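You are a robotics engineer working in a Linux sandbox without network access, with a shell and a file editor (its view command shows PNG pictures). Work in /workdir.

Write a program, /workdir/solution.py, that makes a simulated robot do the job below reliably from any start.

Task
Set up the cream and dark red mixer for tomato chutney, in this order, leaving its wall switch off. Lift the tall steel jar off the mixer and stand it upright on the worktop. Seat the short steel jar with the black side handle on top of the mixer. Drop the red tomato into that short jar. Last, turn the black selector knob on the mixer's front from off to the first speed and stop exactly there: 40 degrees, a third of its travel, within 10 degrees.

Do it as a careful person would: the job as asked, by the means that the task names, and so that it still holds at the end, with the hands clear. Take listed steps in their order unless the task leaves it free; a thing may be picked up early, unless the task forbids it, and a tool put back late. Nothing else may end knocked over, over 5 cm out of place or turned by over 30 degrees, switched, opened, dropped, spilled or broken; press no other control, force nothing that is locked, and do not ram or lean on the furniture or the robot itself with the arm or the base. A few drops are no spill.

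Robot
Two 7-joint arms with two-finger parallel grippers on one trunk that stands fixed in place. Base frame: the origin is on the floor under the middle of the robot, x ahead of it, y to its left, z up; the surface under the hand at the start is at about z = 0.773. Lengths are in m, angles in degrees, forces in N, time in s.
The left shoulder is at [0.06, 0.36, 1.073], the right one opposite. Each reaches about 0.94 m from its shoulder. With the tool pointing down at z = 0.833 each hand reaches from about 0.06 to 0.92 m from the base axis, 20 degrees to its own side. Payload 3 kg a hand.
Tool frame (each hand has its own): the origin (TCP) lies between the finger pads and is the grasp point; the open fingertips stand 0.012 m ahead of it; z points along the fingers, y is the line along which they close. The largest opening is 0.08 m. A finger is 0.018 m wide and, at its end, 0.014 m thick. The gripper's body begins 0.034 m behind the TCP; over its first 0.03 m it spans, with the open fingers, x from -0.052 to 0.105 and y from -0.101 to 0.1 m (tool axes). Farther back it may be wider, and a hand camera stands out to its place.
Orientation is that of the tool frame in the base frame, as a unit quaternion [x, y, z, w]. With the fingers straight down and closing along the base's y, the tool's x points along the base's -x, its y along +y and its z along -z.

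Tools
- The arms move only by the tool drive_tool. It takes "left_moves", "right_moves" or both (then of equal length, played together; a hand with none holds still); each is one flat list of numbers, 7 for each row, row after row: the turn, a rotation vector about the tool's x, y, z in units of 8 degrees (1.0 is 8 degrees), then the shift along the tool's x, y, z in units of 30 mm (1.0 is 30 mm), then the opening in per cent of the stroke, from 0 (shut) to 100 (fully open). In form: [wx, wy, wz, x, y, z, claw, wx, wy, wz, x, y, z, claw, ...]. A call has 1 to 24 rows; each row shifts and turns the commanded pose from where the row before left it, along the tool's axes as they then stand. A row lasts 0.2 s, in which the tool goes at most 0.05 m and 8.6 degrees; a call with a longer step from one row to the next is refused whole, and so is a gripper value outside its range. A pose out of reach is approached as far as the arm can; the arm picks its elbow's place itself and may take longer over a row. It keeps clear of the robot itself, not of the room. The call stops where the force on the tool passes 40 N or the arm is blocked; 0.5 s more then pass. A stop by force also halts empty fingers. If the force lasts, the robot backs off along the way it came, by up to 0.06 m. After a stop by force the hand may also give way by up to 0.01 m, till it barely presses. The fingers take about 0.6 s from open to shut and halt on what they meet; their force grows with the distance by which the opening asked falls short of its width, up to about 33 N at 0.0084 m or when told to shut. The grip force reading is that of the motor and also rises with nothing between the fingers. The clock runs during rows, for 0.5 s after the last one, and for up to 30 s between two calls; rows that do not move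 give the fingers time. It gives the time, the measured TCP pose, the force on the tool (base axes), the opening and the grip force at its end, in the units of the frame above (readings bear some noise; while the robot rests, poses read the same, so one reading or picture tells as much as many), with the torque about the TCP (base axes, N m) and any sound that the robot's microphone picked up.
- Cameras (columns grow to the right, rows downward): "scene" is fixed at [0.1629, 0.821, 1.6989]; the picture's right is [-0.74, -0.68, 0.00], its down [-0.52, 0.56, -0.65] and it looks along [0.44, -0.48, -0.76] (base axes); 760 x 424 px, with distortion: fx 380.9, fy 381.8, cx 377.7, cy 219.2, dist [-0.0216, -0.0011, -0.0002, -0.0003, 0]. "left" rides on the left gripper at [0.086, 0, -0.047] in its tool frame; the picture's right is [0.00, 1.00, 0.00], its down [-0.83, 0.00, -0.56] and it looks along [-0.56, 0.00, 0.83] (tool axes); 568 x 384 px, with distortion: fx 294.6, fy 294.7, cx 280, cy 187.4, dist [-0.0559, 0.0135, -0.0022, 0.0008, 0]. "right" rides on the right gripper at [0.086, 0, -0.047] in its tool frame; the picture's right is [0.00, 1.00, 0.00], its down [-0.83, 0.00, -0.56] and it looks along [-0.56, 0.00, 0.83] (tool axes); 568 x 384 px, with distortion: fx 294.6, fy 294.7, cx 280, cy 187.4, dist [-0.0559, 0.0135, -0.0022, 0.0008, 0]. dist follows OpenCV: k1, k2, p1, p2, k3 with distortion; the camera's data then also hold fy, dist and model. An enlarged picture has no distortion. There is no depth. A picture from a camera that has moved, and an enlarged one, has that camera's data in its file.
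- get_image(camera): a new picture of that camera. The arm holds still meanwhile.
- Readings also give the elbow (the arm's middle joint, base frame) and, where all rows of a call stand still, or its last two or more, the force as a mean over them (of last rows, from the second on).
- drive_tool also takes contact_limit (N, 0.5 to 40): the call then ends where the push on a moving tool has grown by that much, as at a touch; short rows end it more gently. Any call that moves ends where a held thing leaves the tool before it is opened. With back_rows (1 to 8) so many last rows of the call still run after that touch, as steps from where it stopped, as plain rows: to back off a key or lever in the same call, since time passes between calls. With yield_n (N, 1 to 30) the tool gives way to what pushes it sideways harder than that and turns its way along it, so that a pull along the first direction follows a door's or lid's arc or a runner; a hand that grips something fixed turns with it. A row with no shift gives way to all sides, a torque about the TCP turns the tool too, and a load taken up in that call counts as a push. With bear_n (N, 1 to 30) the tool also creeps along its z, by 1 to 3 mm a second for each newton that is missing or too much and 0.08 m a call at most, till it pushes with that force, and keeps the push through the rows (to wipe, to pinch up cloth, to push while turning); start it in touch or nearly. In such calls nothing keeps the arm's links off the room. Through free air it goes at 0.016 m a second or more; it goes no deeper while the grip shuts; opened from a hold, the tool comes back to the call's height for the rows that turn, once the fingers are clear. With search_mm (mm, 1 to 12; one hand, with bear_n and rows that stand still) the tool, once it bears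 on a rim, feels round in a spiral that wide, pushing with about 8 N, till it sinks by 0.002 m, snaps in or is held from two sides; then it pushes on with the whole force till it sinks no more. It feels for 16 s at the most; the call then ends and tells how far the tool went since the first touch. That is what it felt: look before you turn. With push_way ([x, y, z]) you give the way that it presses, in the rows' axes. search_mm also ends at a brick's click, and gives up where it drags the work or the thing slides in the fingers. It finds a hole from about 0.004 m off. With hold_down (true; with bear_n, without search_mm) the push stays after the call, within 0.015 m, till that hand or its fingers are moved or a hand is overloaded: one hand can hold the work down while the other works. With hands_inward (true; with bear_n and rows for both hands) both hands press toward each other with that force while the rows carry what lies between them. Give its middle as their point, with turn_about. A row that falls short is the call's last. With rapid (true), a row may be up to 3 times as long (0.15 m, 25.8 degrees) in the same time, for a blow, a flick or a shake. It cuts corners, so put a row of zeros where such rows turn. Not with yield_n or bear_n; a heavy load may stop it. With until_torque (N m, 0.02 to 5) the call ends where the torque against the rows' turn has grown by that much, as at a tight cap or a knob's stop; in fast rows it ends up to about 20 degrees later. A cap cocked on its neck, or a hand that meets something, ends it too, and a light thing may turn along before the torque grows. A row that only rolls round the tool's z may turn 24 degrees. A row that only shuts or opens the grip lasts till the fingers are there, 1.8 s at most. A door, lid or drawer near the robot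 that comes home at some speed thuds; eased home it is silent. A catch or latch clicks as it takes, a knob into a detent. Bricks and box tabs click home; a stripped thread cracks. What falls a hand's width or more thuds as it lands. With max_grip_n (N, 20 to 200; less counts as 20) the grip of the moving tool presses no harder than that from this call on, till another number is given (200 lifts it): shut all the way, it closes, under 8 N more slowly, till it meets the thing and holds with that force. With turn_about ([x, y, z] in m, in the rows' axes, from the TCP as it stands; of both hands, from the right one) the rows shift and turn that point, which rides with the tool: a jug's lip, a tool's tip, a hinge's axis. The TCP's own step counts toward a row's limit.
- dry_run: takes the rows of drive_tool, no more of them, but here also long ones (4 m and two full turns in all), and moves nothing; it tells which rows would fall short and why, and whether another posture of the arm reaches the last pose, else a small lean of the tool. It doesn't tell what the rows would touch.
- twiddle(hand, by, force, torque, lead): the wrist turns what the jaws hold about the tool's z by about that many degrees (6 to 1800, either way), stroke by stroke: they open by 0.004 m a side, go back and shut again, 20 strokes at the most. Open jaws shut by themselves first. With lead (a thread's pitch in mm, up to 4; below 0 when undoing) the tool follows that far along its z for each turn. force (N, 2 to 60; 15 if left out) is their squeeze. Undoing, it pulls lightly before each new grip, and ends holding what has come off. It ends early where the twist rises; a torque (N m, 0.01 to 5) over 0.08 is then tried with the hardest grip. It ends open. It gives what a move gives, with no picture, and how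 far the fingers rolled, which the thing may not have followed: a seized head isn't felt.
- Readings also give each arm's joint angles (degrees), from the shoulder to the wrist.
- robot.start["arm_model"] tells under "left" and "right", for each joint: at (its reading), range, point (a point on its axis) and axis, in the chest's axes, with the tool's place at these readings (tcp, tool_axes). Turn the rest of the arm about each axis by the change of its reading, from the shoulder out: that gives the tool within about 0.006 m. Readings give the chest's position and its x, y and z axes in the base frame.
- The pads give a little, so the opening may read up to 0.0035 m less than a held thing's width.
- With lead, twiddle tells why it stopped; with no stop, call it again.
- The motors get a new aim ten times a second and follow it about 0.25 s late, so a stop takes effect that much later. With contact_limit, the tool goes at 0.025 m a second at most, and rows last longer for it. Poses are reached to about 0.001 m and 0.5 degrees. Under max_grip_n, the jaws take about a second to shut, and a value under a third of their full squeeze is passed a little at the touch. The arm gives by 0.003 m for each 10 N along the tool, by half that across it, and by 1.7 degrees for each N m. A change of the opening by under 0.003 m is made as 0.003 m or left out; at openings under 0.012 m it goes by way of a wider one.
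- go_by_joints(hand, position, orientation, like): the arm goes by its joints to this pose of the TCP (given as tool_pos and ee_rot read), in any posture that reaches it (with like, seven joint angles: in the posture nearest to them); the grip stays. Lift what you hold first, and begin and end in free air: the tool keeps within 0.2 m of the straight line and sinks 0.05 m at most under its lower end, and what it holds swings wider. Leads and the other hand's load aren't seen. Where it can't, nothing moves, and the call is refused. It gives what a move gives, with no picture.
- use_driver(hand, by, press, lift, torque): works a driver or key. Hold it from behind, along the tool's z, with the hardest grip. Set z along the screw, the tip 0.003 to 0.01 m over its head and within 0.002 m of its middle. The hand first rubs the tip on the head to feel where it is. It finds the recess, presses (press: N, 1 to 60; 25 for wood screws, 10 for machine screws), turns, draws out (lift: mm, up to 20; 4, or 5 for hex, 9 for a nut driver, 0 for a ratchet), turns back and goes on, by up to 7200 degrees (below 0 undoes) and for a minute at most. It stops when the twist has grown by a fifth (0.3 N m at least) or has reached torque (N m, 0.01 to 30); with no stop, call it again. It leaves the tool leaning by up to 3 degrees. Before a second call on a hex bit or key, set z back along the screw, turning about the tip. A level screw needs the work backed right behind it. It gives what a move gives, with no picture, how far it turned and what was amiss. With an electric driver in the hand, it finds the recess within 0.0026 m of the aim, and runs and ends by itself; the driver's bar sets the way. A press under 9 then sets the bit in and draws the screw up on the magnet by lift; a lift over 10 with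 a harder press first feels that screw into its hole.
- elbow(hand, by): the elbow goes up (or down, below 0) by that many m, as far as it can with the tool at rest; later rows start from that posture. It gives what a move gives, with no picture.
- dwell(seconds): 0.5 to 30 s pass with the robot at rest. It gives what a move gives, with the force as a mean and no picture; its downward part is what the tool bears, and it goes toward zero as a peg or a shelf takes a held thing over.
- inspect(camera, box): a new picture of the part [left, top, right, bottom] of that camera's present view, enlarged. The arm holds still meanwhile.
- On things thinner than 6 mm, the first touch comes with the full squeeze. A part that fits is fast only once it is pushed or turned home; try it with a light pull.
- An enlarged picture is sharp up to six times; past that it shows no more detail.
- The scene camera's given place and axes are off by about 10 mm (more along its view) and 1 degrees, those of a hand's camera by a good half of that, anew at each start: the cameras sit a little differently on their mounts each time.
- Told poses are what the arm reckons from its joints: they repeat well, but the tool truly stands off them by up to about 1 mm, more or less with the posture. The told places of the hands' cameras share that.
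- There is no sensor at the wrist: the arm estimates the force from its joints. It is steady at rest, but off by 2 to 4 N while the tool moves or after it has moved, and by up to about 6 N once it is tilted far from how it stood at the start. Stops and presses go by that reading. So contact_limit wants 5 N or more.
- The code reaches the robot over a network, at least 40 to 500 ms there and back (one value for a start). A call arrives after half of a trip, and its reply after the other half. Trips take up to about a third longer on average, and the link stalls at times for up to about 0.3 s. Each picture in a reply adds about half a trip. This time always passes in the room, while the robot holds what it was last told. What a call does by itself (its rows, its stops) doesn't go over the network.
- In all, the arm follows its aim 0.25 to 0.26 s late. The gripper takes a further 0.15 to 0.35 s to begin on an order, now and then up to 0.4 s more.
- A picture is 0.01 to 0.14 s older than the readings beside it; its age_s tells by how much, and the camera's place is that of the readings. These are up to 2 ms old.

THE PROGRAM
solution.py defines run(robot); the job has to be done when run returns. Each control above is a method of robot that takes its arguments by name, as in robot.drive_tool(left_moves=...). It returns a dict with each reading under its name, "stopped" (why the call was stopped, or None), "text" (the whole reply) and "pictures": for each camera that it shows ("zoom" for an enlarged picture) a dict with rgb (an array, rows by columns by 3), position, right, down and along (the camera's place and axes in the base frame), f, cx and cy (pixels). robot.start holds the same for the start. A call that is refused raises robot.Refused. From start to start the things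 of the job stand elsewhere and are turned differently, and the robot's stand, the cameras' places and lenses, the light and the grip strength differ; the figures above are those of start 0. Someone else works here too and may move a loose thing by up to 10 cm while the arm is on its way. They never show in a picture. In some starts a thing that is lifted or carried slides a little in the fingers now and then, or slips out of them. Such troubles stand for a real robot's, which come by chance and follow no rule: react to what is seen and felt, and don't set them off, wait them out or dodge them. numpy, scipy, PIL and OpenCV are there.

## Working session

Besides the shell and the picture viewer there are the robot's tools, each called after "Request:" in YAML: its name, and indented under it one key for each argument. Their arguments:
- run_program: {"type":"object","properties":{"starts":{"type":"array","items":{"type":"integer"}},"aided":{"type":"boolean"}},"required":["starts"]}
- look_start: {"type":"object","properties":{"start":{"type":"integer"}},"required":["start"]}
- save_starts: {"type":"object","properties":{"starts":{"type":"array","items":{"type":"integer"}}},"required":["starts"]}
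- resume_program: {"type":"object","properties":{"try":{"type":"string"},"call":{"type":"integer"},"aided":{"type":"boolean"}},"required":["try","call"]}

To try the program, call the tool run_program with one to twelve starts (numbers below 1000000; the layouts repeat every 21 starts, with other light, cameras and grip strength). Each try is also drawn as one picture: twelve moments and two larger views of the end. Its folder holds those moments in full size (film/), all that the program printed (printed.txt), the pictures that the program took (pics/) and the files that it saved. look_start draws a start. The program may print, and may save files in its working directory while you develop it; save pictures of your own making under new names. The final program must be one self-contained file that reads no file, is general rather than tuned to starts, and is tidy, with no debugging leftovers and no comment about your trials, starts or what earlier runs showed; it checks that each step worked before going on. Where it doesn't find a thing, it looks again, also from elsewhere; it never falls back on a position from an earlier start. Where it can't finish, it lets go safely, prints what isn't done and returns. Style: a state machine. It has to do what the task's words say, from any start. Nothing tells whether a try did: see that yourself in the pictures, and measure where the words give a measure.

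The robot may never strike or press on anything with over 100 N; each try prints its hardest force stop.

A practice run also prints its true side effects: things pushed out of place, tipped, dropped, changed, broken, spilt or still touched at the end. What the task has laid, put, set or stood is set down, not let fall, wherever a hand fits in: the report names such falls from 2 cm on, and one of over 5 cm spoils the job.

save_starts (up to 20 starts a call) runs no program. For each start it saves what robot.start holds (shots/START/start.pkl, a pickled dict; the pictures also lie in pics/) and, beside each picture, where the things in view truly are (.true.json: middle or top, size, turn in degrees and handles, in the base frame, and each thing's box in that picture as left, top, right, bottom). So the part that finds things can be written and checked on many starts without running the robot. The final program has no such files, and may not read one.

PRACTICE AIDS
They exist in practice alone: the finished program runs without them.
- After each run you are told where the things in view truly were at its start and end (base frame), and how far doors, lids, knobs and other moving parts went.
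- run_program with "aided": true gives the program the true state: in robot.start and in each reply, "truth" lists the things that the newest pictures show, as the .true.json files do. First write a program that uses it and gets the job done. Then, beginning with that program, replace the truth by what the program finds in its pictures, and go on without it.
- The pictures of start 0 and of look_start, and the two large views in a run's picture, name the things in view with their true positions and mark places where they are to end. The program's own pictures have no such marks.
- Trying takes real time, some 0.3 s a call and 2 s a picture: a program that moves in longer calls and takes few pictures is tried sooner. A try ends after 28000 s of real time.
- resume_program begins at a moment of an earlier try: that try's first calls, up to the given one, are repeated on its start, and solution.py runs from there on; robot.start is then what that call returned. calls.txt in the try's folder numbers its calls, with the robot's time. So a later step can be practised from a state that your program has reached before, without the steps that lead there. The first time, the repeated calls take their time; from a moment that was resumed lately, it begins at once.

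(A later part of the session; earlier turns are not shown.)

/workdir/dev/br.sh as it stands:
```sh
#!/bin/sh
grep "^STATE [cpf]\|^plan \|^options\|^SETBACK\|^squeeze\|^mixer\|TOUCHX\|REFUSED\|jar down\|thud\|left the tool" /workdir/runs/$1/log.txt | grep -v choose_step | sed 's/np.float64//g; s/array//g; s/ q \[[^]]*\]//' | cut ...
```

```bash
cd /workdir; wc -l src/*.py; dev/br.sh 058_start223 | head -80
```

```text
  204 src/a_base.py
  139 src/b_view.py
  109 src/c_mixer.py
  191 src/d_things.py
  118 src/e_room.py
  181 src/f_arm.py
  132 src/g_plan.py
  357 src/h_job.py
 1431 total
STATE find_mixer
STATE park_other_arm
STATE calibrate
mixer [ 0.8084 -0.3753  0.7834] -1.153 3 2 [-0.0008 -0.007   0.0052 -0.0064  0.0024 -0.0061]
options {'take_tall_jar': (-1.23), 'change_arms': (-inf)}
plan stand the tall jar on the worktop 1440 -1.2254 7.507 2.5257 9.4916 [('grip', (75.0), (-111.0)), ('place', (75.0), (-130.0))]
  drive r t 80.2 [0.7038, -0.4044, 1.2055] F [2.4, -0.1, 1.4] w 0.0 g 22.6 ['stopped in row 8 (right hand): the held thing left the tool; the commanded pose is now the me
SETBACK a move was stopped
options {'take_tall_jar': (-0.82)}
plan stand the tall jar on the worktop 1440 -0.8159 10.4083 2.122 9.5408 [('grip', (85.0), (-112.0)), ('place', (85.0), (-131.0))]
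  drive r t 151.5 [0.6688, -0.4058, 1.2195] F [-1.2, -0.7, -0.3] w 0.0 g 23.6 ['heard: thud, thud', 'stopped in row 7 (right hand): the held thing left the tool; the comm
SETBACK a move was stopped
SETBACK nothing was found to stand the tall jar on the worktop
SETBACK nothing was found to stand the tall jar on the worktop
SETBACK nothing was found to stand the tall jar on the worktop
SETBACK nothing was found to stand the tall jar on the worktop
```

```bash
cd /workdir; cat src/h_job.py
```

```text
# ---------------------------------------------------------------- the job

STEPS = ("stand the tall jar on the worktop", "seat the short jar on the mixer",
         "drop the tomato into the short jar", "turn the knob to the first speed")
SURVEY_LANE = vectors([-0.39, -0.32, -0.40, -0.32, -0.40, -0.32], [-0.17, -0.12, -0.05, 0.03, 0.11, 0.19], 0.0)
MOST_ATTEMPTS, MOST_DETOURS = 14, 5


class Job:
    """The state machine. Each state is a method that returns the next state, or None at the end."""

    def __init__(self, robot):
        self.robot = robot
        self.arm, self.other = Arm(robot, "right"), Arm(robot, "left")
        self.mixer = self.room = self.worktop = None
        self.tall_jar = self.short_jar = self.tomato = None
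        self.done = [False] * len(STEPS)
        self.plan, self.loaded, self.knob = None, False, 0.0
        self.attempts, self.detours = 0, 0
        self.last_grip, self.failures = None, []

    def run(self):
        state = self.find_mixer
        while state:
            trace("STATE", state.__name__)
            try:
                state = state()
            except (Setback, self.robot.Refused) as setback:
                print("Setback in %s: %s" % (state.__name__, setback))
                trace("SETBACK", setback)
                self.attempts += 1
                if self.last_grip:
                    self.failures.append((self.last_grip, 1.5 if isinstance(setback, Crowded) else 0.15))
                state = self.recover if self.attempts < MOST_ATTEMPTS + 3 else None
        for step, done in zip(STEPS, self.done):
            if not done:
                print("Not done: " + step)

    # -- what the states share

    @property
    def seat(self):
        return self.mixer.raised(SEAT_HEIGHT)

    @property
    def subjects(self):
        """What each step handles, as far as it has been found."""
        return self.tall_jar, self.short_jar, self.tomato, self.mixer

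    def on_mixer(self, thing):
        return thing is not None and self.mixer.local(thing.origin)[2] > 0.5 * SEAT_HEIGHT

    def things(self):
        return [(MIXER_SHAPE, self.mixer), (KNOB_SHAPE, self.mixer), (TALL_SHAPE, self.tall_jar),
                (SHORT_SHAPE, self.short_jar), (TOMATO_SHAPE, self.tomato)]

    def room_without(self, *shapes):
        other_arm = [(foot + UP, 0.13) for foot in (self.other.chain.shoulder, self.other.parked.origin)]
        return self.room.plus(other_arm, *(posts(shape, pose) for shape, pose in self.things() if shape not in shapes))

    def other_handed(self):
        """The job as it would be with the other arm at work."""
        job = copy.copy(self)
        job.arm, job.other = self.other, self.arm
        return job

    def go(self, goal):
        arm, aloft = self.arm, self.mixer.place([-0.3, 0.0, 0.46])
        detours = [Pose(aloft, attitude(arm.bearing(aloft), 80.0, arm.side * roll)) for roll in (90.0, 0.0, 170.0)]
        arm.travel(goal, self.room_without(), goal.raised(0.15), *detours)

    def look_from(self, target, distance, dip, roll, skew=0.0):
        self.arm.set_jaws(STROKE)
        self.go(viewing_pose(target, distance, self.arm.bearing(target) + skew, dip, self.arm.side * roll))
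        return self.arm.look()

    def plans(self, step, *ignored):
        """The candidate ways for a step, as if the things of the `ignored` shapes were not there."""
        arm = self.arm
        if step == 0:
            later = [self.plans(each, TALL_SHAPE) for each in (1, 2, 3) if self.subjects[each] and not self.done[each]]
            room = self.room_without(TALL_SHAPE)
            return tall_jar_plans(arm, room, self.tall_jar, free_spots(room, self.worktop), later)
        if step == 1:
            return short_jar_plans(arm, self.room_without(SHORT_SHAPE, *ignored), self.short_jar, self.seat.origin)
        room = self.room_without(SHORT_SHAPE, TOMATO_SHAPE, KNOB_SHAPE, *ignored)
        seated = self.short_jar if self.done[1] else None
        if step == 2:
            room = room.plus(posts(KNOB_SHAPE, self.mixer), posts(HANDLE_SHAPE[1:], seated))
            return tomato_plans(arm, room, self.tomato, (seated or self.seat).place(SHORT_RIM.height * UP))
        return knob_plans(arm, room.plus(posts(SHORT_SHAPE, seated)), self.mixer, FIRST_SPEED - self.knob)

    def begin(self, step):
        """Picks a way for a step and takes the open hand to where it starts."""
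        plan = self.plans(step).best(STEPS[step], self.failures)
        self.last_grip = plan.grip
        self.go(plan.entry)
        self.plan = plan
        self.arm.set_jaws(plan.opening)
        return plan

    def take_hold(self, least, most):
        self.arm.set_jaws(0.0)
        if not least <= self.arm.width <= most:
            raise Setback("the grip missed")

    def carry(self, *poses, pace=0.03):
        self.loaded = True
        self.arm.move(*poses, pace=pace)
        if not self.arm.holding:
            raise Setback("the load was lost")

    def set_down(self, pose, slack):
        """Lowers the load onto what bears it, and tells how far over `pose` that was."""
        if not self.arm.feel(pose.raised(-slack)):
            raise Setback("the load met nothing to stand on")
        self.arm.move(self.arm.aim.raised(0.001))
        return self.arm.pose.origin[2] - pose.origin[2]

    def let_go(self, opening, rise):
        self.arm.set_jaws(opening)
        self.plan, self.loaded = None, False
        self.arm.move(self.arm.aim.raised(0.03), pace=0.008)
        self.arm.rise(rise - 0.03)

    # -- states that look

    def find_mixer(self):
        """Looks for the mixer with both hands' cameras, from elsewhere at each attempt, and picks the nearer arm."""
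        arms = self.arm, self.other
        for arm in arms if self.attempts else ():
            lookout = arm.lookout(25.0 * (self.attempts % 3) - 15.0, 0.44)
            arm.swing(lookout, arm.chain.solve(lookout)[0])
        self.mixer = find_mixer([arm.look() for arm in arms])
        if self.mixer is None:
            raise Setback("the mixer was not seen")
        self.room, self.tall_jar = Room(self.mixer, np.full(GRID.shape[:2], 0.33)), self.tall_jar or self.seat
        self.arm, self.other = sorted(arms, key=lambda arm: abs(self.mixer.local(arm.chain.shoulder)[1]))
        return self.park_other_arm

    def calibrate(self):
        """Measures the mixer's pose and how the working arm's camera sits."""
        views, sightings = [], []
        for distance, dip, roll in ((0.41, 39.0, 0.0), (0.42, 55.0, 80.0), (0.45, 64.0, 160.0)):
            views.append(self.look_from(self.mixer.place([-0.03, 0.0, 0.18]), distance, dip, roll))
            close_up = self.arm.enlarge(views[-1], self.mixer.place([-0.05, 0.0, 0.12]), 0.10)
            sightings.append(sight_mixer(close_up, self.mixer))
        sightings, fingers = [s for s in sightings if s], sight_fingers(views, self.arm.pose)
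        if len(sightings) < 2:
            raise Setback("the mixer was not seen clearly")
        for width in (30.0, 5.0, 1.0):
            self.mixer = fit_mixer(sightings, self.mixer, width, self.arm.mount, fingers)
        trace("mixer", self.mixer.origin, self.mixer.heading, len(sightings), len(fingers), self.arm.mount)
        return self.inspect_mixer

    def inspect_mixer(self):
        """Finds out what is on the mixer."""
        views = [self.look_from(self.seat.place([0.0, 0.0, 0.09]), 0.33, dip, 172.0) for dip in (86.0, 71.0)]
        tall, short = find_on_mixer(views, TALL_RIM, self.mixer), None
        if tall is None:
            foot = find_on_mixer(views, SHORT_RIM, self.mixer)
            guess = self.seat.raised(0.012) if foot is None else upright(foot)
            short = fit_standing_jar(views, guess, 0.02, 0.01, 8.0)
        self.done[1] = short is not None and norm(short.origin - self.seat.origin) < SEAT_PLAY and short.tilt < 5.0
        self.done[2] = self.done[1] and tomato_in_jar(views[0], short.origin)
        trace("on mixer", tall, self.done, short and (self.seat.local(short.origin), short.tilt))
        if tall is not None or self.on_mixer(self.tall_jar):
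            self.tall_jar = None if tall is None else upright(tall, self.mixer.heading)
        self.short_jar = short and short @ upright(np.zeros(3), find_handle(views, short.origin))
        return self.survey

    def survey(self):
        """Finds out what stands on the worktop."""
        shift = 0.02 * level(120.0 * self.attempts) * (self.attempts > 0)
        views = [self.look_from(self.mixer.place(station + shift), 0.55, 90.0, 172.0) for station in SURVEY_LANE]
        front, reach = self.mixer @ upright([-0.32, 0.14, 0.0]), (0.24, 0.34)
        if not self.on_mixer(self.tall_jar):
            foot = find_ring(views, TALL_RIM, front, reach)
            self.tall_jar = None if foot is None else upright(foot, self.tall_jar.heading if self.tall_jar else 0.0)
        self.done[0] = self.tall_jar is not None and not self.on_mixer(self.tall_jar)
        if not self.on_mixer(self.short_jar):
            foot = find_ring(views, SHORT_RIM, front, reach)
            self.short_jar = None if foot is None else upright(foot, find_handle(views, foot))
        middle = None if self.done[2] else find_tomato(views, self.mixer.origin[2])
        self.tomato = None if middle is None else upright(middle - TOMATO_MIDDLE * UP)
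        heights, self.worktop = relief(views, self.mixer)
        known = [post for thing in self.things() for post in posts(*thing)]
        self.room = Room(self.mixer, clutter(heights, self.mixer, known))
        trace("survey", self.done, [None if p is None else (self.mixer.local(p.origin), p.heading) for p in (self.tall_jar, self.short_jar, self.tomato)])
        return self.choose_step

    # -- states that decide

    def choose_step(self):
        """Takes the next step, unless the other arm, or the tall jar stood elsewhere, would make it much easier."""
        step = self.done.index(False)
        if self.subjects[step] is None:
            raise Setback("nothing was found to " + STEPS[step])
        states = self.take_tall_jar, self.take_short_jar, self.take_tomato, self.turn_knob
        merits = {states[step]: self.plans(step).rated(self.failures).max()}
        if merits[states[step]] < -1.0 and self.detours < MOST_DETOURS:
            merits[self.change_arms] = self.other_handed().plans(step).rated(self.failures).max() - 0.6
            if step > 0:
                merits[self.take_tall_jar] = self.plans(step, TALL_SHAPE).rated(self.failures).max() - 0.9
        trace("options", {state.__name__: round(merit, 2) for state, merit in merits.items()})
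        state = max(merits, key=merits.get)
        self.detours += state != states[step]
        return state

    def change_arms(self):
        self.arm, self.other = self.other, self.arm
        return self.park_other_arm

    # -- states that act

    def park_other_arm(self):
        self.other_handed().go(self.other.parked)
        return self.inspect_mixer if self.arm.mount.any() else self.calibrate

    def take_tall_jar(self):
        plan = self.begin(0)
        self.arm.creep(plan.grip)
        self.take_hold(0.015, 0.045)
        self.carry(plan.lift, pace=0.012)
        return self.stand_tall_jar

    def stand_tall_jar(self):
        plan = self.plan
        self.carry(plan.over)
        height = self.set_down(plan.place, 0.012)
        trace("tall jar down", height)
        if height > 0.018:
            raise Setback("something is under the tall jar")
        self.tall_jar = plan.place @ plan.grip.inverse() @ self.tall_jar
        self.let_go(plan.opening, 0.15)
        return self.inspect_mixer

    def take_short_jar(self):
        arm, plan = self.arm, self.begin(1)
        for hover in (0.12, 0.05):
            arm.creep(plan.grip.raised(hover))
            seen = fit_standing_jar([arm.look()], self.short_jar, 0.006)
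            if seen is None or norm(seen.origin - self.short_jar.origin) > 0.015:
                raise Setback("the short jar is no longer where it was")
            shift = seen.origin - self.short_jar.origin
            plan.grip, self.short_jar = plan.grip.shifted(shift), self.short_jar.shifted(shift)
        arm.creep(plan.grip)
        self.take_hold(0.001, 0.012)
        self.carry(plan.grip.raised(0.03), pace=0.01)
        self.carry(plan.lift)
        return self.seat_short_jar

    def seat_short_jar(self):
        arm, plan = self.arm, self.plan
        held = plan.grip.inverse() @ self.short_jar
        waiting = self.seat.raised(0.06).origin
        aside = (plan.over @ held).origin - waiting
        self.carry(plan.over)

        def measure(views):
            jar = fit_held_jar(views, arm.pose, arm.pose @ held)
            if jar is None:
                raise Setback("the short jar is not in the fingers")
            trace("held", self.seat.local(jar.origin), jar.tilt, jar.heading, "moved", held.origin - arm.pose.local(jar.origin))
            return jar

        for nudge in [np.zeros(3)] * 2 + list(0.004 * level(bearing(aside) + np.array([180.0, 0.0, 90.0, 270.0]))):
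            views, heading = [], (arm.pose @ held).heading
            for part in (1.4, 1.0):
                self.carry(upright(waiting + part * aside, heading) @ held.inverse(), pace=0.01)
                views.append(arm.look())
                held = arm.pose.inverse() @ measure(views)
            seated = upright(self.seat.origin + nudge, heading)
            self.carry(seated.raised(0.036) @ held.inverse(), pace=0.01)
            height = self.set_down(seated @ held.inverse(), 0.012)
            trace("short jar down", height)
            if height < 0.01 and measure([arm.look()]).tilt < 7.0:
                self.short_jar = seated
                self.let_go(0.024, 0.09)
                return self.inspect_mixer
            self.carry(arm.aim.raised(0.06 - height), pace=0.01)
        raise Setback("the short jar does not go into its seat")

    def take_tomato(self):
        arm, plan = self.arm, self.begin(2)
        middle, widths = self.tomato.origin + TOMATO_MIDDLE * UP, []
        for hover in (0.10, 0.05):
            arm.creep(plan.grip.raised(hover))
            view = arm.look()
            balls = [ball for ball in red_balls(view, self.mixer.origin[2]) if norm(ball[0] - middle) < 0.015]
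            if not balls:
                raise Setback("the tomato is no longer where it was")
            seen, girth = balls[0]
            ray = unit(seen - view.at)
            shift = np.cross(ray, np.cross(seen - middle, ray))
            trace("tomato off by", seen - middle, shift)
            plan.grip, middle = plan.grip.shifted(shift), middle + shift
            widths.append(np.ptp(girth @ plan.grip.axes[:, 1]))
        arm.creep(plan.grip)
        arm.grip_softly(np.mean(widths))
        self.carry(plan.grip.raised(0.03), pace=0.01)
        self.carry(plan.lift)
        return self.drop_tomato

    def drop_tomato(self):
        arm, plan = self.arm, self.plan
        self.carry(plan.over)
        if arm.feel(plan.place) and norm(arm.pose.origin - plan.place.origin) > 0.012:
            raise Setback("the tomato met the jar's rim")
        self.tomato = None
        self.let_go(arm.opening + 0.0125, 0.08)
        return self.inspect_mixer

    def turn_knob(self):
        arm = self.arm

        def read():
            angle = read_knob(arm.enlarge(arm.look(), self.mixer.place(KNOB_FACE), 0.03), self.mixer)
            trace("knob at", angle)
            if angle is None:
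                raise Setback("the knob's mark was not seen")
            return angle

        plan = self.begin(3)
        arm.creep(plan.near)
        expected, self.knob = self.knob, read()
        if abs(self.knob - expected) < 5.0:
            arm.creep(plan.grip)
            self.take_hold(0.025, 0.045)
            arm.move(plan.turned, pace=0.005)
            arm.set_jaws(plan.opening)
            arm.move(plan.clear, pace=0.01)
            self.knob = read()
        if abs(self.knob - FIRST_SPEED) > 6.0:
            raise Setback("the knob stands at %.0f degrees" % self.knob)
        self.let_go(plan.opening, 0.2)
        self.done[3] = True
        return None

    def recover(self):
        """Puts back what the hand still holds, lets go, draws the hand clear and looks afresh."""
        arm, plan = self.arm, self.plan
        if plan and self.loaded and arm.holding:
            aloft = arm.aim.raised(max(plan.lift.origin[2] - arm.aim.origin[2], 0.0))
            arm.move(aloft, plan.lift, plan.grip.raised(0.04), pace=0.02)
            arm.feel(plan.grip)
        if plan:
            self.let_go(plan.opening, max(plan.entry.origin[2] - arm.aim.origin[2], 0.08))
        if self.attempts >= MOST_ATTEMPTS:
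            return None
        return self.inspect_mixer if arm.mount.any() else self.find_mixer


def run(robot):
    Job(robot).run()
```

```bash
cd /workdir; cat src/f_arm.py src/g_plan.py
```

```text
# ---------------------------------------------------------------- moving an arm

class Setback(Exception):
    """A step did not go as planned."""


class Crowded(Setback):
    """The arm has no room for a step."""


# Balls that cover the hand in the tool's axes: x, y, z, radius, the clearance wanted, the way that the jaws move it.
HAND_BALLS = np.array(
    [(0.0, side * 0.007, 0.003, 0.011, 0.008, side) for side in (-1, 1)]
    + [(0.0, side * 0.013, -0.02, 0.014, 0.008, side) for side in (-1, 1)]
    + [(0.0, y, z, radius, 0.02, 0) for y in span(0.078, 0.039) for z, radius in ((-0.058, 0.025), (-0.085, 0.03))]
    + [(-0.028, 0.0, -0.062, 0.024, 0.02, 0), (0.048, 0.0, -0.065, 0.025, 0.02, 0), (0.084, 0.0, -0.06, 0.027, 0.02, 0)]
    + [(0.0, 0.0, z, 0.056, 0.035, 0) for z in (-0.135, -0.185, -0.235)])
RADII = np.r_[HAND_BALLS[:, 3], 0.065, 0.065, 0.08, 0.08, 0.09]
WANTED = np.r_[HAND_BALLS[:, 4], np.full(5, 0.04)]


class Arm:
    """One arm with its gripper and camera."""

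    def __init__(self, robot, hand):
        self.robot, self.hand, self.side = robot, hand, 1.0 if hand == "left" else -1.0
        self.chain, self.mount = Chain(robot.start, hand), np.zeros(6)
        self.note(robot.start)
        self.aim, self.opening = self.pose, min(self.width, STROKE)
        self.parked = self.lookout(60.0, 0.36)

    def note(self, reply):
        def reading(name):
            return reply[self.hand + "_" + name]

        self.pose = Pose(reading("tool_pos"), Rotation.from_quat(reading("ee_rot")).as_matrix())
        self.posture = np.radians(reading("joint angles"))
        self.width, self.squeeze = reading("width"), reading("grip_force")
        return reply

    @property
    def holding(self):
        return self.width > 0.001 and self.squeeze > 1.0

    def bearing(self, point):
        return bearing(point - self.chain.shoulder)

    def lookout(self, outward, distance):
        """A pose high over the worktop, turned by `outward` degrees towards the arm's own side."""
        heading = self.side * outward
        return Pose(self.chain.shoulder + distance * level(heading) + 0.23 * UP, attitude(heading, 85.0))

    def balls(self, postures, opening):
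        """Middles of the balls that cover hand, wrist and forearm."""
        tool, points, axes = self.chain.forward(postures)
        hand = HAND_BALLS[:, :3] + vectors(0.0, 0.5 * opening * HAND_BALLS[:, 5], 0.0)
        hand = tool.origin[..., None, :] + hand @ np.swapaxes(tool.axes, -1, -2)
        elbow, wrist, across = points[..., 3, :], points[..., 5, :], 0.05 * axes[..., 5, :]
        arm = [wrist + across, wrist - across] + [wrist + part * (elbow - wrist) for part in (0.3, 0.65, 1.0)]
        return np.concatenate([hand, np.stack(arm, -2)], -2)

    def drive(self, steps, **options):
        rows = [float(x) for step in steps for x in (*step, 100.0 * self.opening / STROKE)]
        return self.note(self.robot.drive_tool(**{self.hand + "_moves": rows}, **options))

    def glide(self, goal, pace, **options):
        """Eases along a straight line at up to `pace` metres a row; tells why it stopped short, if it did."""
        start = self.aim
        shift, twist = goal.origin - start.origin, np.degrees(rotation_vector(start.axes.T @ goal.axes))
        count = int(1.6 * max(norm(shift) / pace, norm(twist) / min(2.0 + 150.0 * pace, 8.0))) + 1
        calls = -(-count // 24)
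        ramp = 0.5 - 0.5 * np.cos(np.linspace(0.0, np.pi, -(-count // calls) + 1))
        for call in range(calls):
            parts = (call + ramp) / calls
            reply = self.drive([(b - a) * np.r_[twist / 8.0, shift @ start.towards(goal, a).axes / 0.03]
                                for a, b in zip(parts, parts[1:])], **options)
            if "out of reach" in reply["text"]:
                self.aim = self.pose
                raise Crowded("a pose was out of reach")
            if reply["stopped"]:
                part = (self.pose.origin - start.origin) @ shift / max(shift @ shift, 1e-9)
                self.aim = start.towards(goal, part) if norm(shift) > 0.005 else self.pose
                false_alarm = "left the tool" in reply["stopped"] and self.holding
                return self.glide(goal, pace, **options) if false_alarm else reply["stopped"]
        self.aim = goal
        return None

    def move(self, *goals, pace=0.03):
        for goal in goals:
            if self.glide(goal, pace):
                raise Setback("a move was stopped")

    def feel(self, goal):
        """Creeps towards a pose and tells whether it met something; a touch counts once it is felt twice."""
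        touch = None
        for _ in range(6):
            stopped = self.glide(goal, 0.005, contact_limit=6.0)
            if not stopped:
                return False
            if "was asked" not in stopped:
                raise Setback("a careful move was stopped")
            if touch is not None and norm(self.pose.origin - touch) < 0.004:
                break
            touch = self.pose.origin
            self.move(self.aim.shifted(0.003 * unit(self.aim.origin - goal.origin)))
        return True

    def creep(self, goal):
        """Creeps to a pose where nothing should be in the way."""
        if self.feel(goal) and norm(self.pose.origin - goal.origin) > 0.005:
            raise Crowded("the hand met something on its way")

    def rise(self, height):
        """Goes straight up by that much, or as far as the arm reaches."""
        goals = self.aim.raised(np.linspace(0.0, height, 12))
        ease = self.chain.ease(*self.chain.approach(np.tile(self.posture, (12, 1)), goals, 8))
        self.move(goals[int(np.cumprod(ease[1:] > 0).sum())])

    def travel(self, goal, room, *detours):
        """Takes the empty hand to a pose by its joints, directly if that is clear, else by a detour."""
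        end, ease = self.chain.solve(goal)
        if ease < 0:
            raise Crowded("a pose was out of reach")
        halfway = self.chain.forward(0.5 * (self.posture + end))[0]
        for detour in (None, *map(halfway.raised, (0.05, -0.05, 0.12, -0.12)), *detours):
            stops = [(detour, self.chain.solve(detour)[0]), (goal, end)] if detour else [(goal, end)]
            corners = [self.posture] + [posture for _, posture in stops]
            way = np.concatenate([np.linspace(a, b, 16)[1:] for a, b in zip(corners, corners[1:])])
            margins = ((room.distance(self.balls(way, self.opening)) - RADII) / np.maximum(WANTED, 0.025)).min(1)
            trace("travel", len(stops), margins.min(), ease)
            if margins.min() < min(1.0, margins[0] - 0.2, margins[-1] - 0.2):
                continue
            try:
                for stop in stops:
                    self.swing(*stop)
                return
            except self.robot.Refused as refusal:
                trace("refused", refusal)
                continue
        raise Crowded("no clear way was found")

    def swing(self, goal, posture):
        reply = self.note(self.robot.go_by_joints(
            hand=self.hand, position=goal.origin.tolist(), like=np.degrees(posture).tolist(),
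            orientation=Rotation.from_matrix(np.array(goal.axes)).as_quat().tolist()))
        self.aim = self.pose if reply["stopped"] else goal
        if reply["stopped"]:
            raise Setback("a move was stopped")

    def set_jaws(self, opening):
        if abs(opening - self.opening) > 0.001:
            self.opening = opening
            self.drive(np.zeros((2, 6)))

    def grip_softly(self, width):
        """Holds a soft thing of about that width with some 12 N.

        Jaws that come to rest just inside a thing take it for rigid and press hard, so they go to
        the full depth in one step.
        """
        self.set_jaws(width + 0.008)
        opening = width - 0.0082
        for _ in range(3):
            self.set_jaws(opening)
            trace("squeeze", opening, self.width, self.squeeze, self.squeeze, self.squeeze)
            if self.squeeze > 6.0:
                return
            opening -= (11.0 - self.squeeze) / 1700.0
        raise Setback("the grip missed")

    def look(self):
        return View(self.robot.get_image(camera=self.hand)["pictures"][self.hand], self.mount)

    def enlarge(self, view, middle, radius):
        pixel, half = view.project(middle), radius * view.scale(middle)
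        if not view.inside(pixel):
            raise Setback("a thing was out of sight")
        box = np.clip([pixel - half, pixel + half], 0, view.size).astype(int).ravel().tolist()
        return View(self.robot.inspect(camera=self.hand, box=box)["pictures"]["zoom"], self.mount)


# ---------------------------------------------------------------- choosing grips and ways

LID_OPENING, RIM_OPENING, TOMATO_OPENING, KNOB_OPENING = 0.06, 0.03, 0.072, 0.055
FIRST_SPEED = 40.0


def comfort(margin):
    """A steep penalty for a margin near zero that fades out beyond one."""
    return -np.exp(-2.5 * np.maximum(margin, -4.0))


class Plans:
    """Candidate ways for the tool, given as named stacks of poses and rated for reach and clearance."""

    def __init__(self, arm, room, opening, liking, **poses):
        self.poses, self.opening = poses, opening
        keys = list(poses.values())
        path = [a.towards(b, part) for a, b in zip(keys, keys[1:]) for part in (0.0, 0.5)] + keys[-1:]
        postures, ease = arm.chain.follow(path)
        self.balls = arm.balls(postures, opening)
        margins = ((room.distance(self.balls) - RADII) / WANTED).min(0)
        fingers, rest = margins[:, :4].min(1), margins[:, 4:].min(1)
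        self.merit = comfort(ease / 25.0) + comfort(fingers) + comfort(rest) + liking
        self.possible = (ease > 0.0) & (np.minimum(fingers, rest) > -0.25) & (liking > -3.0)
        trace(self.__dict__.update(dev=np.c_[ease, fingers, rest, liking + 0 * ease]) or "plans")

    def rated(self, failures):
        """The merits of the ways that are possible, less a penalty for grips like those that have failed."""
        grips, merit = self.poses["grip"], self.merit
        for grip, penalty in failures:
            unlike = norm(rotation_vector(grips.axes @ grip.axes.T)) + 30.0 * norm(grips.origin - grip.origin)
            merit = merit - penalty * np.exp(-3.0 * unlike ** 2)
        return np.where(self.possible, merit, -np.inf)

    def best(self, what, failures):
        index = self.rated(failures).argmax()
        trace("plan", what, len(self.merit), self.merit[index], self.dev[index, 0], self.dev[index, 2], self.dev[index, 1], [(name, (pose[index].tilt - 90).round(), bearing(pose[index].axes[:, 1]).round()) for name, pose in self.poses.items() if name in ('grip', 'place')])
        if not self.possible[index]:
            raise Crowded("there is no way to " + what)
        return SimpleNamespace(opening=self.opening, **{name: pose[index] for name, pose in self.poses.items()})

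    def merit_beside(self, jars):
        """By how much the best merit changes with the tall jar at each of many places."""
        merits = []
        for index in np.argsort(-self.merit)[:150]:
            balls = self.balls[:, index, :, None]
            distance = np.min([post_distance(balls, *post) for post in posts(TALL_SHAPE, jars)], (0, 1))
            merits.append(self.merit[index] + comfort(((distance.T - RADII) / (WANTED + 0.02)).min(1)))
        return np.max(merits, 0) - self.merit.max()


def carry_margin(room, shape, start, end):
    """How well the underside of a load clears the room on a straight way."""
    feet = joined([circle(radius + 0.01, 0.0, 8)[0] + [x, 0.0, 0.0]] for x, radius, _ in shape)[0]
    return np.min([room.distance(start.towards(end, part)[:, None].place(feet)).min(1)
                   for part in np.linspace(0.0, 1.0, 12)], 0) / 0.03


def free_spots(room, worktop):
    """Places where the tall jar would stand clear of the worktop's edge and of other things."""
    inland = ndimage.distance_transform_edt(worktop, CELL) > 0.085
    spots = room.frame.place(GRID[::2, ::2][(inland & (np.abs(GRID[..., 1]) < 0.33))[::2, ::2]])
    return spots[room.distance(spots + 0.1 * UP) > 0.085]


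def tall_jar_plans(arm, room, jar, spots, later):
    """Ways to lift the tall jar by its lid's knob to one of the spots, leaving room for the `later` plans."""
    swings = span(45, 15)
    spot, swing = combinations(np.arange(len(spots)), swings)
    ends = upright(spots[spot], jar.heading + arm.bearing(spots[spot]) - arm.bearing(jar.origin) + swing)
    liking = sum(plans.merit_beside(ends) for plans in later) - 0.0005 * np.abs(swing)
    for x, radius, _ in TALL_SHAPE:
        girth = ends[:, None].place(circle(radius, 0.04, 12)[0] + [x, 0.0, 0.0])
        liking = liking + comfort((room.distance(girth).min(1) - 0.012) / 0.02)
    liking = liking - 0.15 * norm(ends.origin - jar.origin)
    ranking = np.arange(len(spots)) * len(swings) + liking.reshape(len(spots), -1).argmax(1)
    ranking = ranking[np.argsort(-liking[ranking])]
    end, pitch, skew = combinations(ranking[:80], np.arange(35.0, 86.0, 10.0), [-20.0, 0.0, 20.0])
    height = LID_DOME + 0.003 + 0.012 * np.sin(np.radians(pitch)) + 0.009 * np.cos(np.radians(pitch))
    grip = Pose(jar.raised(height).origin, attitude(arm.bearing(jar.origin) + skew, pitch, 180.0))
    rise = max(room.frame.origin[2] + COLLAR_TOP + 0.035 - jar.origin[2], 0.05)
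    over = ends[end].raised(jar.origin[2] + rise - ends.origin[0, 2])
    liking = (liking[end] + 0.002 * np.minimum(pitch - 70.0, 0.0)
              + comfort(carry_margin(room, TALL_SHAPE, jar.raised(rise), over)))
    return Plans(arm, room, LID_OPENING, liking, entry=grip.raised(rise), grip=grip, lift=grip.raised(rise),
                 over=over @ jar.inverse() @ grip, place=ends[end] @ jar.inverse() @ grip)


def short_jar_plans(arm, room, jar, seat):
    """Ways to pinch the short jar's wall beside the hand and to carry it onto the seat."""
    pitch, skew, side, end_skew, height = combinations(
        np.arange(50.0, 81.0, 5.0), span(90, 15), [-1.0, 1.0], span(40, 20), [0.07, 0.12])
    heading = arm.bearing(jar.origin) + skew - jar.heading
    depth = 0.037 * np.sin(np.radians(pitch)) - 0.019 * np.cos(np.radians(pitch)) - 0.005
    held = Pose(WALL_RADIUS * level(heading + 90.0 * side) + vectors(0, 0, SHORT_RIM.height - depth),
                attitude(heading, pitch, 180.0))
    seated = upright(seat, arm.bearing(seat) + end_skew - heading)
    lifted = upright(jar.origin, jar.heading).raised(seat[2] + height - jar.origin[2])
    from_handle = np.minimum(np.abs(bearing(held.origin)) - 35.0, np.abs(bearing(held.place(CAMERA_AT))) - 50.0)
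    liking = (comfort(from_handle / 20.0) + 12.0 * (np.minimum(depth, 0.027) - 0.027) - 0.3 * height
              + comfort(carry_margin(room, SHORT_SHAPE, lifted, seated.raised(0.06))))
    # Over the seat the jar waits a little aside, so that its black foot shows against the mixer.
    grip, aside = jar @ held, 0.025 * level(bearing(held.place(CAMERA_AT)))
    return Plans(arm, room, RIM_OPENING, liking, entry=(lifted @ held).raised(0.03), grip=grip, lift=lifted @ held,
                 over=seated.raised(0.06) @ held.shifted(aside), place=seated @ held)


def tomato_plans(arm, room, tomato, mouth):
    """Ways to take the tomato round its middle and to bring it into the mouth of the seated jar."""
    pitch, skew, roll, end_pitch, end_roll = combinations(
        np.arange(50.0, 121.0, 10.0), span(90, 30), np.arange(-60.0, 181.0, 30.0), [55.0, 65.0, 80.0], [0.0, 165.0])
    middle = tomato.origin + (TOMATO_MIDDLE + 0.001) * UP
    grip = Pose(middle, attitude(arm.bearing(middle) + skew, pitch, arm.side * roll))
    place = Pose(mouth - 0.003 * UP, attitude(arm.bearing(mouth), end_pitch, arm.side * end_roll))
    lift = grip.raised(place.origin[:, 2] + 0.065 - grip.origin[:, 2])
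    slant = np.abs(grip.axes[:, 2, 1])
    liking = -0.003 * (np.abs(pitch - 90.0) + 85.0 - end_pitch) - 0.5 * slant - 0.001 * np.abs(roll - end_roll)
    return Plans(arm, room, TOMATO_OPENING, liking,
                 entry=lift, grip=grip, lift=lift, over=place.raised(0.065), place=place)


def knob_plans(arm, room, mixer, by):
    """Ways to take the knob between the fingers, from the front and above, and to turn it `by` degrees."""
    pitch, lean = combinations(np.arange(45.0, 76.0, 5.0), span(20, 5))
    knob, axis = mixer.place(KNOB), mixer.axes[:, 0]
    grip = Pose(knob, turn(axis, lean - 0.5 * by) @ attitude(mixer.heading, pitch))
    turned = grip.turned(turn(axis, by), knob)
    near, clear = (pose.shifted(-0.06 * pose.axes[..., 2]) for pose in (grip, turned))
    return Plans(arm, room, KNOB_OPENING, -0.003 * np.abs(pitch - 58.0) - 0.002 * np.abs(lean),
                 entry=near.raised(0.2), near=near, grip=grip, turned=turned, clear=clear, leave=clear.raised(0.2))
```

```bash
cd /workdir; cat dev/lg.sh; dev/lg.sh 058_start223 take_tall_jar 40 260; ls runs/058_start223; cat runs/058_start223/printed.txt | head -30
```

```text
#!/bin/sh
# usage: lg.sh run from-state
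sed -n "/STATE $2/,\$p" /workdir/runs/$1/log.txt | grep -v "^travel 1\|go_by\|get_image \[\]\|inspect \[\]" | sed 's/np.float64//g; s/array//g; s/the force on the tool changed by as much as was asked.*/TOUCH/; s/ (right hand)//; s/ (left hand)//' | cut -c1-${4:-190} | head -${3:-50}
STATE take_tall_jar
plans
plans
plans
plans
plan stand the tall jar on the worktop 1440 -1.2254 7.507 2.5257 9.4916 [('grip', (75.0), (-111.0)), ('place', (75.0), (-130.0))]
  drive r t 68.7 [0.809, -0.3749, 1.2065] F [-0.5, 0.3, -0.5] w 0.0601 g 0.1 q [0, 30, 0, 61, -6, 76, -158] 
  drive r t 73.3 [0.8094, -0.375, 1.1494] F [1.5, 2.1, 1.0] w 0.0601 g 0.0 q [0, 28, 0, 72, -6, 66, -157] 
  drive r t 75.4 [0.809, -0.3757, 1.149] F [1.0, 1.2, 1.2] w 0.0335 g 31.1 q [0, 28, 0, 72, -6, 66, -157] 
  drive r t 77.8 [0.8096, -0.3749, 1.2056] F [-0.9, 1.7, -6.4] w 0.0335 g 30.6 q [0, 30, 1, 60, -6, 76, -158] 
STATE stand_tall_jar
  drive r t 80.2 [0.7038, -0.4044, 1.2055] F [2.4, -0.1, 1.4] w 0.0 g 22.6 q [-2, 6, 0, 95, -6, 65, -154] ['stopped in row 8: the held thing left the tool; the commanded pose is now the measured one']
SETBACK a move was stopped
STATE recover
  drive r t 82.0 [0.7037, -0.4044, 1.2052] F [2.6, -0.3, 1.5] w 0.0601 g 0.0 q [-2, 6, 0, 95, -6, 65, -154] 
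  drive r t 84.3 [0.7034, -0.4044, 1.2356] F [1.4, -0.3, -1.0] w 0.0601 g 0.1 q [-2, 7, 0, 90, -6, 70, -155] 
  drive r t 85.7 [0.703, -0.4046, 1.2852] F [1.5, 1.6, -0.3] w 0.0601 g 0.0 q [-2, 8, 0, 80, -6, 77, -156] 
STATE inspect_mixer
  drive r t 87.3 [0.7031, -0.4046, 1.285] F [1.7, 2.1, -0.3] w 0.08 g 0.1 q [-2, 8, 0, 80, -6, 77, -156] 
ring 0.0675 0.19
ring 0.0675 0.77
on mixer [ 0.758  -0.3799  0.9654] [False, False, False, False] None
STATE survey
ring 0.055 0.9
survey [False, False, False, False] [(([-0.0504, -0.0057,  0.182 ]), (-1.1530295729194977)), (([-0.2757,  0.2015,  0.    ]), (174.0)), (([-0.37  ,  0.0662,  0.    ]), (0.0))]
STATE choose_step
plans
plans
plans
plans
options {'take_tall_jar': (-0.82)}
STATE take_tall_jar
plans
plans
plans
plans
plan stand the tall jar on the worktop 1440 -0.8159 10.4083 2.122 9.5408 [('grip', (85.0), (-112.0)), ('place', (85.0), (-131.0))]
  drive r t 140.2 [0.758, -0.3796, 1.2201] F [0.7, 0.4, -1.0] w 0.0601 g 0.0 q [0, 26, -2, 62, -1, 87, -160] 
  drive r t 144.5 [0.7579, -0.38, 1.1704] F [0.9, 0.3, 0.0] w 0.0601 g 0.0 q [0, 24, -2, 73, -1, 79, -159] 
  drive r t 147.0 [0.7578, -0.3803, 1.1705] F [1.1, 0.4, 0.0] w 0.0335 g 31.1 q [0, 24, -2, 73, -1, 79, -159] 
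calls.txt
film
film.png
log.txt
pics
printed.txt
rec.pkl
solution.py
Setback in stand_tall_jar: a move was stopped
Setback in stand_tall_jar: a move was stopped
Setback in choose_step: nothing was found to stand the tall jar on the worktop
Setback in choose_step: nothing was found to stand the tall jar on the worktop
Setback in choose_step: nothing was found to stand the tall jar on the worktop
Setback in choose_step: nothing was found to stand the tall jar on the worktop
Not done: stand the tall jar on the worktop
Not done: seat the short jar on the mixer
Not done: drop the tomato into the short jar
Not done: turn the knob to the first speed
```

View /workdir/runs/058_start223/film.png

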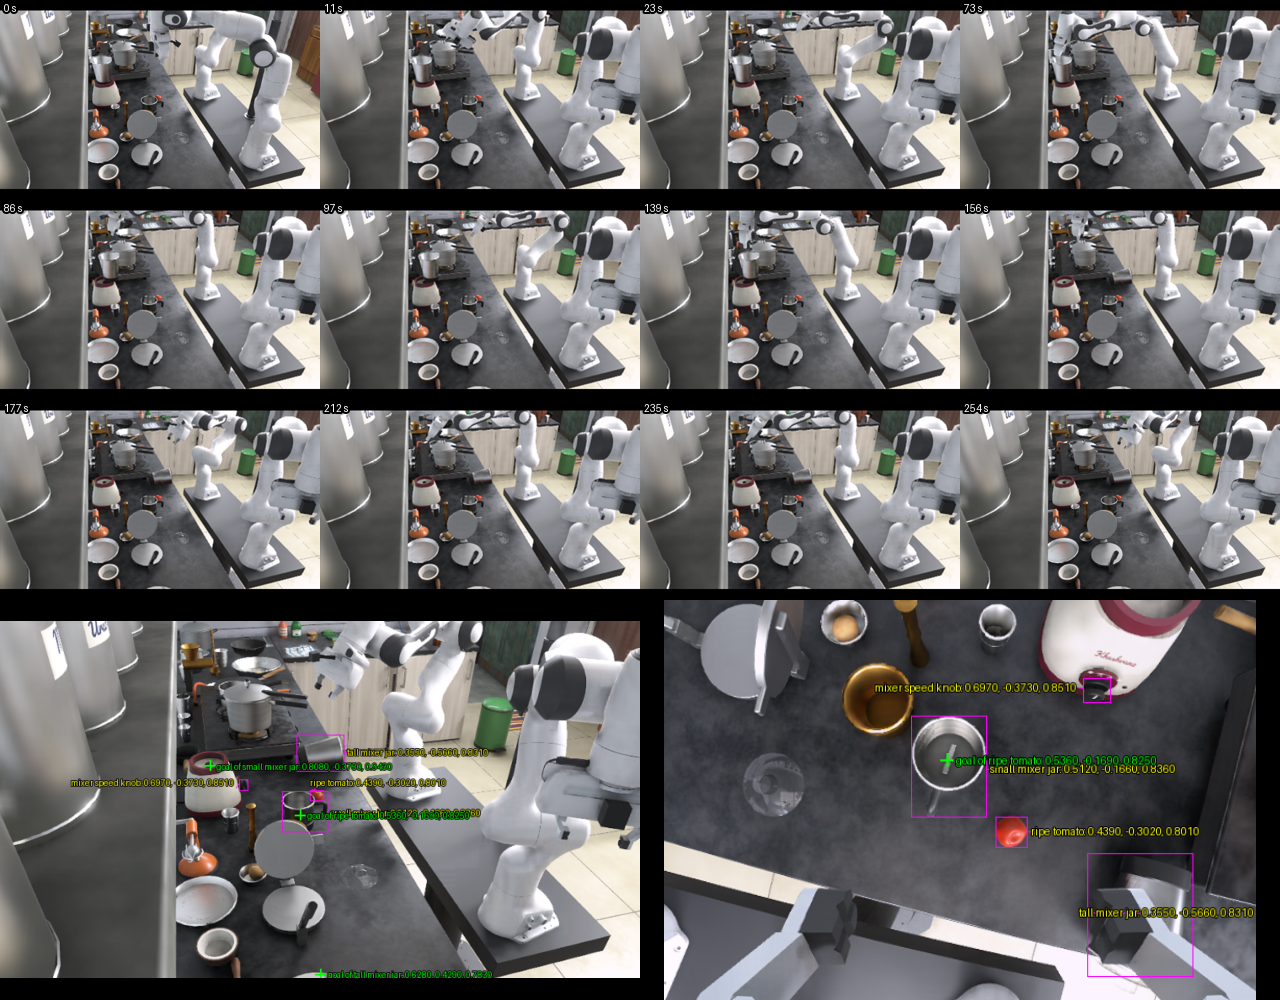

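```bash
cd /workdir; for r in runs/*; do if [ -f $r/log.txt ]; then awk -v r=$r '/^STATE/{s=$2} /^plan stand/{p=$0} (s=="stand_tall_jar"||s=="take_tall_jar") && /left the tool/{print r, s, substr($0,1,150); print "     ", substr(p,38)}' $r/log.txt; fi; done | sed 's/np.float64//g'; echo; grep -c "^STATE stand_tall_jar" runs/*/log.txt | awk -F: '{s+=$2} END{print s}'
```

```text
runs/045_start10 stand_tall_jar   drive r t 55.2 [0.703, -0.247, 1.1899] F [-0.1, 0.5, -0.6] w 0.0 g 28.0 q [6, 8, 5, 96, -6, 63, -160] ['stopped in row 7 (right hand): the held thin
      p 1440 -1.0707 25.5555 2.9619 [('grip', (75.0), (-107.0)), ('place', (75.0), (-58.0))]
runs/048_start79 take_tall_jar   drive r t 62.7 [0.8697, -0.362, 1.1797] F [3.0, 0.5, -1.5] w 0.0 g 25.3 q [2, 38, -1, 55, -9, 64, -156] ['stopped in row 6 (right hand): the held th
      p 1440 -1.1225 11.4859 2.6726 [('grip', (65.0), (-110.0)), ('place', (65.0), (-126.0))]
runs/051_start97 take_tall_jar   drive r t 55.6 [0.8076, -0.3751, 1.2007] F [-0.8, -1.1, -0.8] w 0.0 g 25.9 q [0, 29, 0, 63, -6, 74, -158] ['stopped in row 7 (right hand): the held 
      p 1440 -1.2071 7.3577 2.4947 9.4592 [('grip', (75.0), (-111.0)), ('place', (75.0), (-130.0))]
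runs/051_start97 stand_tall_jar   drive r t 112.3 [0.7305, -0.3954, 1.2051] F [-0.2, -0.9, -1.5] w 0.0 g 25.8 q [-3, 11, 0, 89, 0, 65, -178] ['stopped in row 7 (right hand): the held
      p 1440 -1.2672 6.332 1.2797 8.3622 [('grip', (75.0), (-91.0)), ('place', (75.0), (-110.0))]
runs/058_start223 stand_tall_jar   drive r t 80.2 [0.7038, -0.4044, 1.2055] F [2.4, -0.1, 1.4] w 0.0 g 22.6 q [-2, 6, 0, 95, -6, 65, -154] ['stopped in row 8 (right hand): the held th
      p 1440 -1.2254 7.507 2.5257 9.4916 [('grip', (75.0), (-111.0)), ('place', (75.0), (-130.0))]
runs/058_start223 stand_tall_jar   drive r t 151.5 [0.6688, -0.4058, 1.2195] F [-1.2, -0.7, -0.3] w 0.0 g 23.6 q [-2, 6, -2, 90, -2, 79, -157] ['heard: thud, thud', 'stopped in row 7 
      p 1440 -0.8159 10.4083 2.122 9.5408 [('grip', (85.0), (-112.0)), ('place', (85.0), (-131.0))]

99
```

```bash
cd /workdir; for r in runs/04[5-9]* runs/05*; do if [ -f $r/log.txt ]; then echo -n "$(basename $r | sed s/_start/:/) "; grep "^tall jar down" $r/log.txt | awk '{printf "%.1f ", $4*1000}'; echo -n "| "; grep -c "left the tool" $r/log.txt | tr '\n' ' '; echo -n "; "; fi; done; echo; grep -n "LID_DOME\|TALL_SHAPE\|TALL_RIM\|COLLAR_TOP\|HANDLE_SHAPE" src/[a-e]*.py | head -20
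```

```text
045:10 | 1 ; 045:11 1.2 | 0 ; 045:14 0.3 | 0 ; 045:16 1.1 | 0 ; 045:18 1.2 | 0 ; 045:19 1.2 | 0 ; 046:0 1.6 | 0 ; 046:1 0.7 | 0 ; 046:10 1.3 | 0 ; 046:18 1.8 | 0 ; 046:2 0.7 | 0 ; 046:20 1.8 | 0 ; 047:45 1.0 | 1 ; 047:46 1.4 | 2 ; 047:47 0.7 | 0 ; 047:48 1.2 | 0 ; 047:49 0.8 | 1 ; 047:50 1.1 | 0 ; 047:51 2.1 | 0 ; 047:53 0.8 | 0 ; 047:54 1.4 | 1 ; 047:55 1.1 | 1 ; 047:57 1.7 | 0 ; 047:59 2.3 | 0 ; 048:46 1.9 | 1 ; 048:53 0.7 | 0 ; 048:60 1.8 | 0 ; 048:61 1.3 | 0 ; 048:62 1.9 | 0 ; 048:63 1.1 | 0 ; 048:64 0.2 | 0 ; 048:65 2.4 | 0 ; 048:73 1.7 | 0 ; 048:75 1.9 | 0 ; 048:77 1.2 | 0 ; 048:79 | 1 ; 049:46 2.4 | 0 ; 050:79 1.1 | 0 ; 051:80 0.2 | 0 ; 051:81 1.0 | 0 ; 051:82 0.9 | 0 ; 051:83 2.0 | 2 ; 051:87 0.9 | 1 ; 051:88 0.6 | 3 ; 051:89 1.8 | 0 ; 051:90 1.4 | 0 ; 051:91 1.0 | 0 ; 051:92 2.1 | 0 ; 051:93 1.3 | 0 ; 051:97 | 2 ; 056:210 1.9 1.4 2.5 | 1 ; 056:211 1.1 | 0 ; 056:212 1.7 | 0 ; 056:213 1.2 | 0 ; 056:214 1.3 | 0 ; 056:215 2.1 | 0 ; 056:216 1.2 | 0 ; 056:217 1.5 | 0 ; 056:218 2.4 | 0 ; 056:219 0.5 | 0 ; 056:220 1.1 | 0 ; 057:210 | 0 ; 058:219 1.3 | 0 ; 058:221 2.1 | 1 ; 058:222 0.5 | 0 ; 058:223 | 2 ; 058:224 0.8 | 1 ; 058:225 1.5 | 0 ; 058:226 1.5 | 0 ; 058:227 1.6 | 0 ; 058:228 1.5 | 0 ; 058:229 0.4 | 0 ; 058:230 1.5 | 0 ; 
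src/c_mixer.py:8:COLLAR_TOP = 0.182
src/d_things.py:6:SHORT_RIM, TALL_RIM = Ring(0.055, 0.105), Ring(0.0675, 0.169)
src/d_things.py:11:LID_DOME = 0.189
src/d_things.py:45:    return find_ring(views, ring, mixer.raised(COLLAR_TOP), (0.07, 0.07))
src/e_room.py:59:MIXER_SHAPE = [(0.0, 0.104, 0.05), (0.0, 0.094, 0.11), (0.0, 0.083, 0.16), (0.0, 0.068, COLLAR_TOP)]
src/e_room.py:61:TALL_SHAPE = [(0.0, 0.071, 0.19), (0.0, 0.018, 0.213), (0.095, 0.025, 0.165)]
src/e_room.py:62:HANDLE_SHAPE = [(0.068, 0.012, 0.096), (0.092, 0.013, 0.096)]
src/e_room.py:63:SHORT_SHAPE = [(0.0, 0.055, 0.107)] + HANDLE_SHAPE
```

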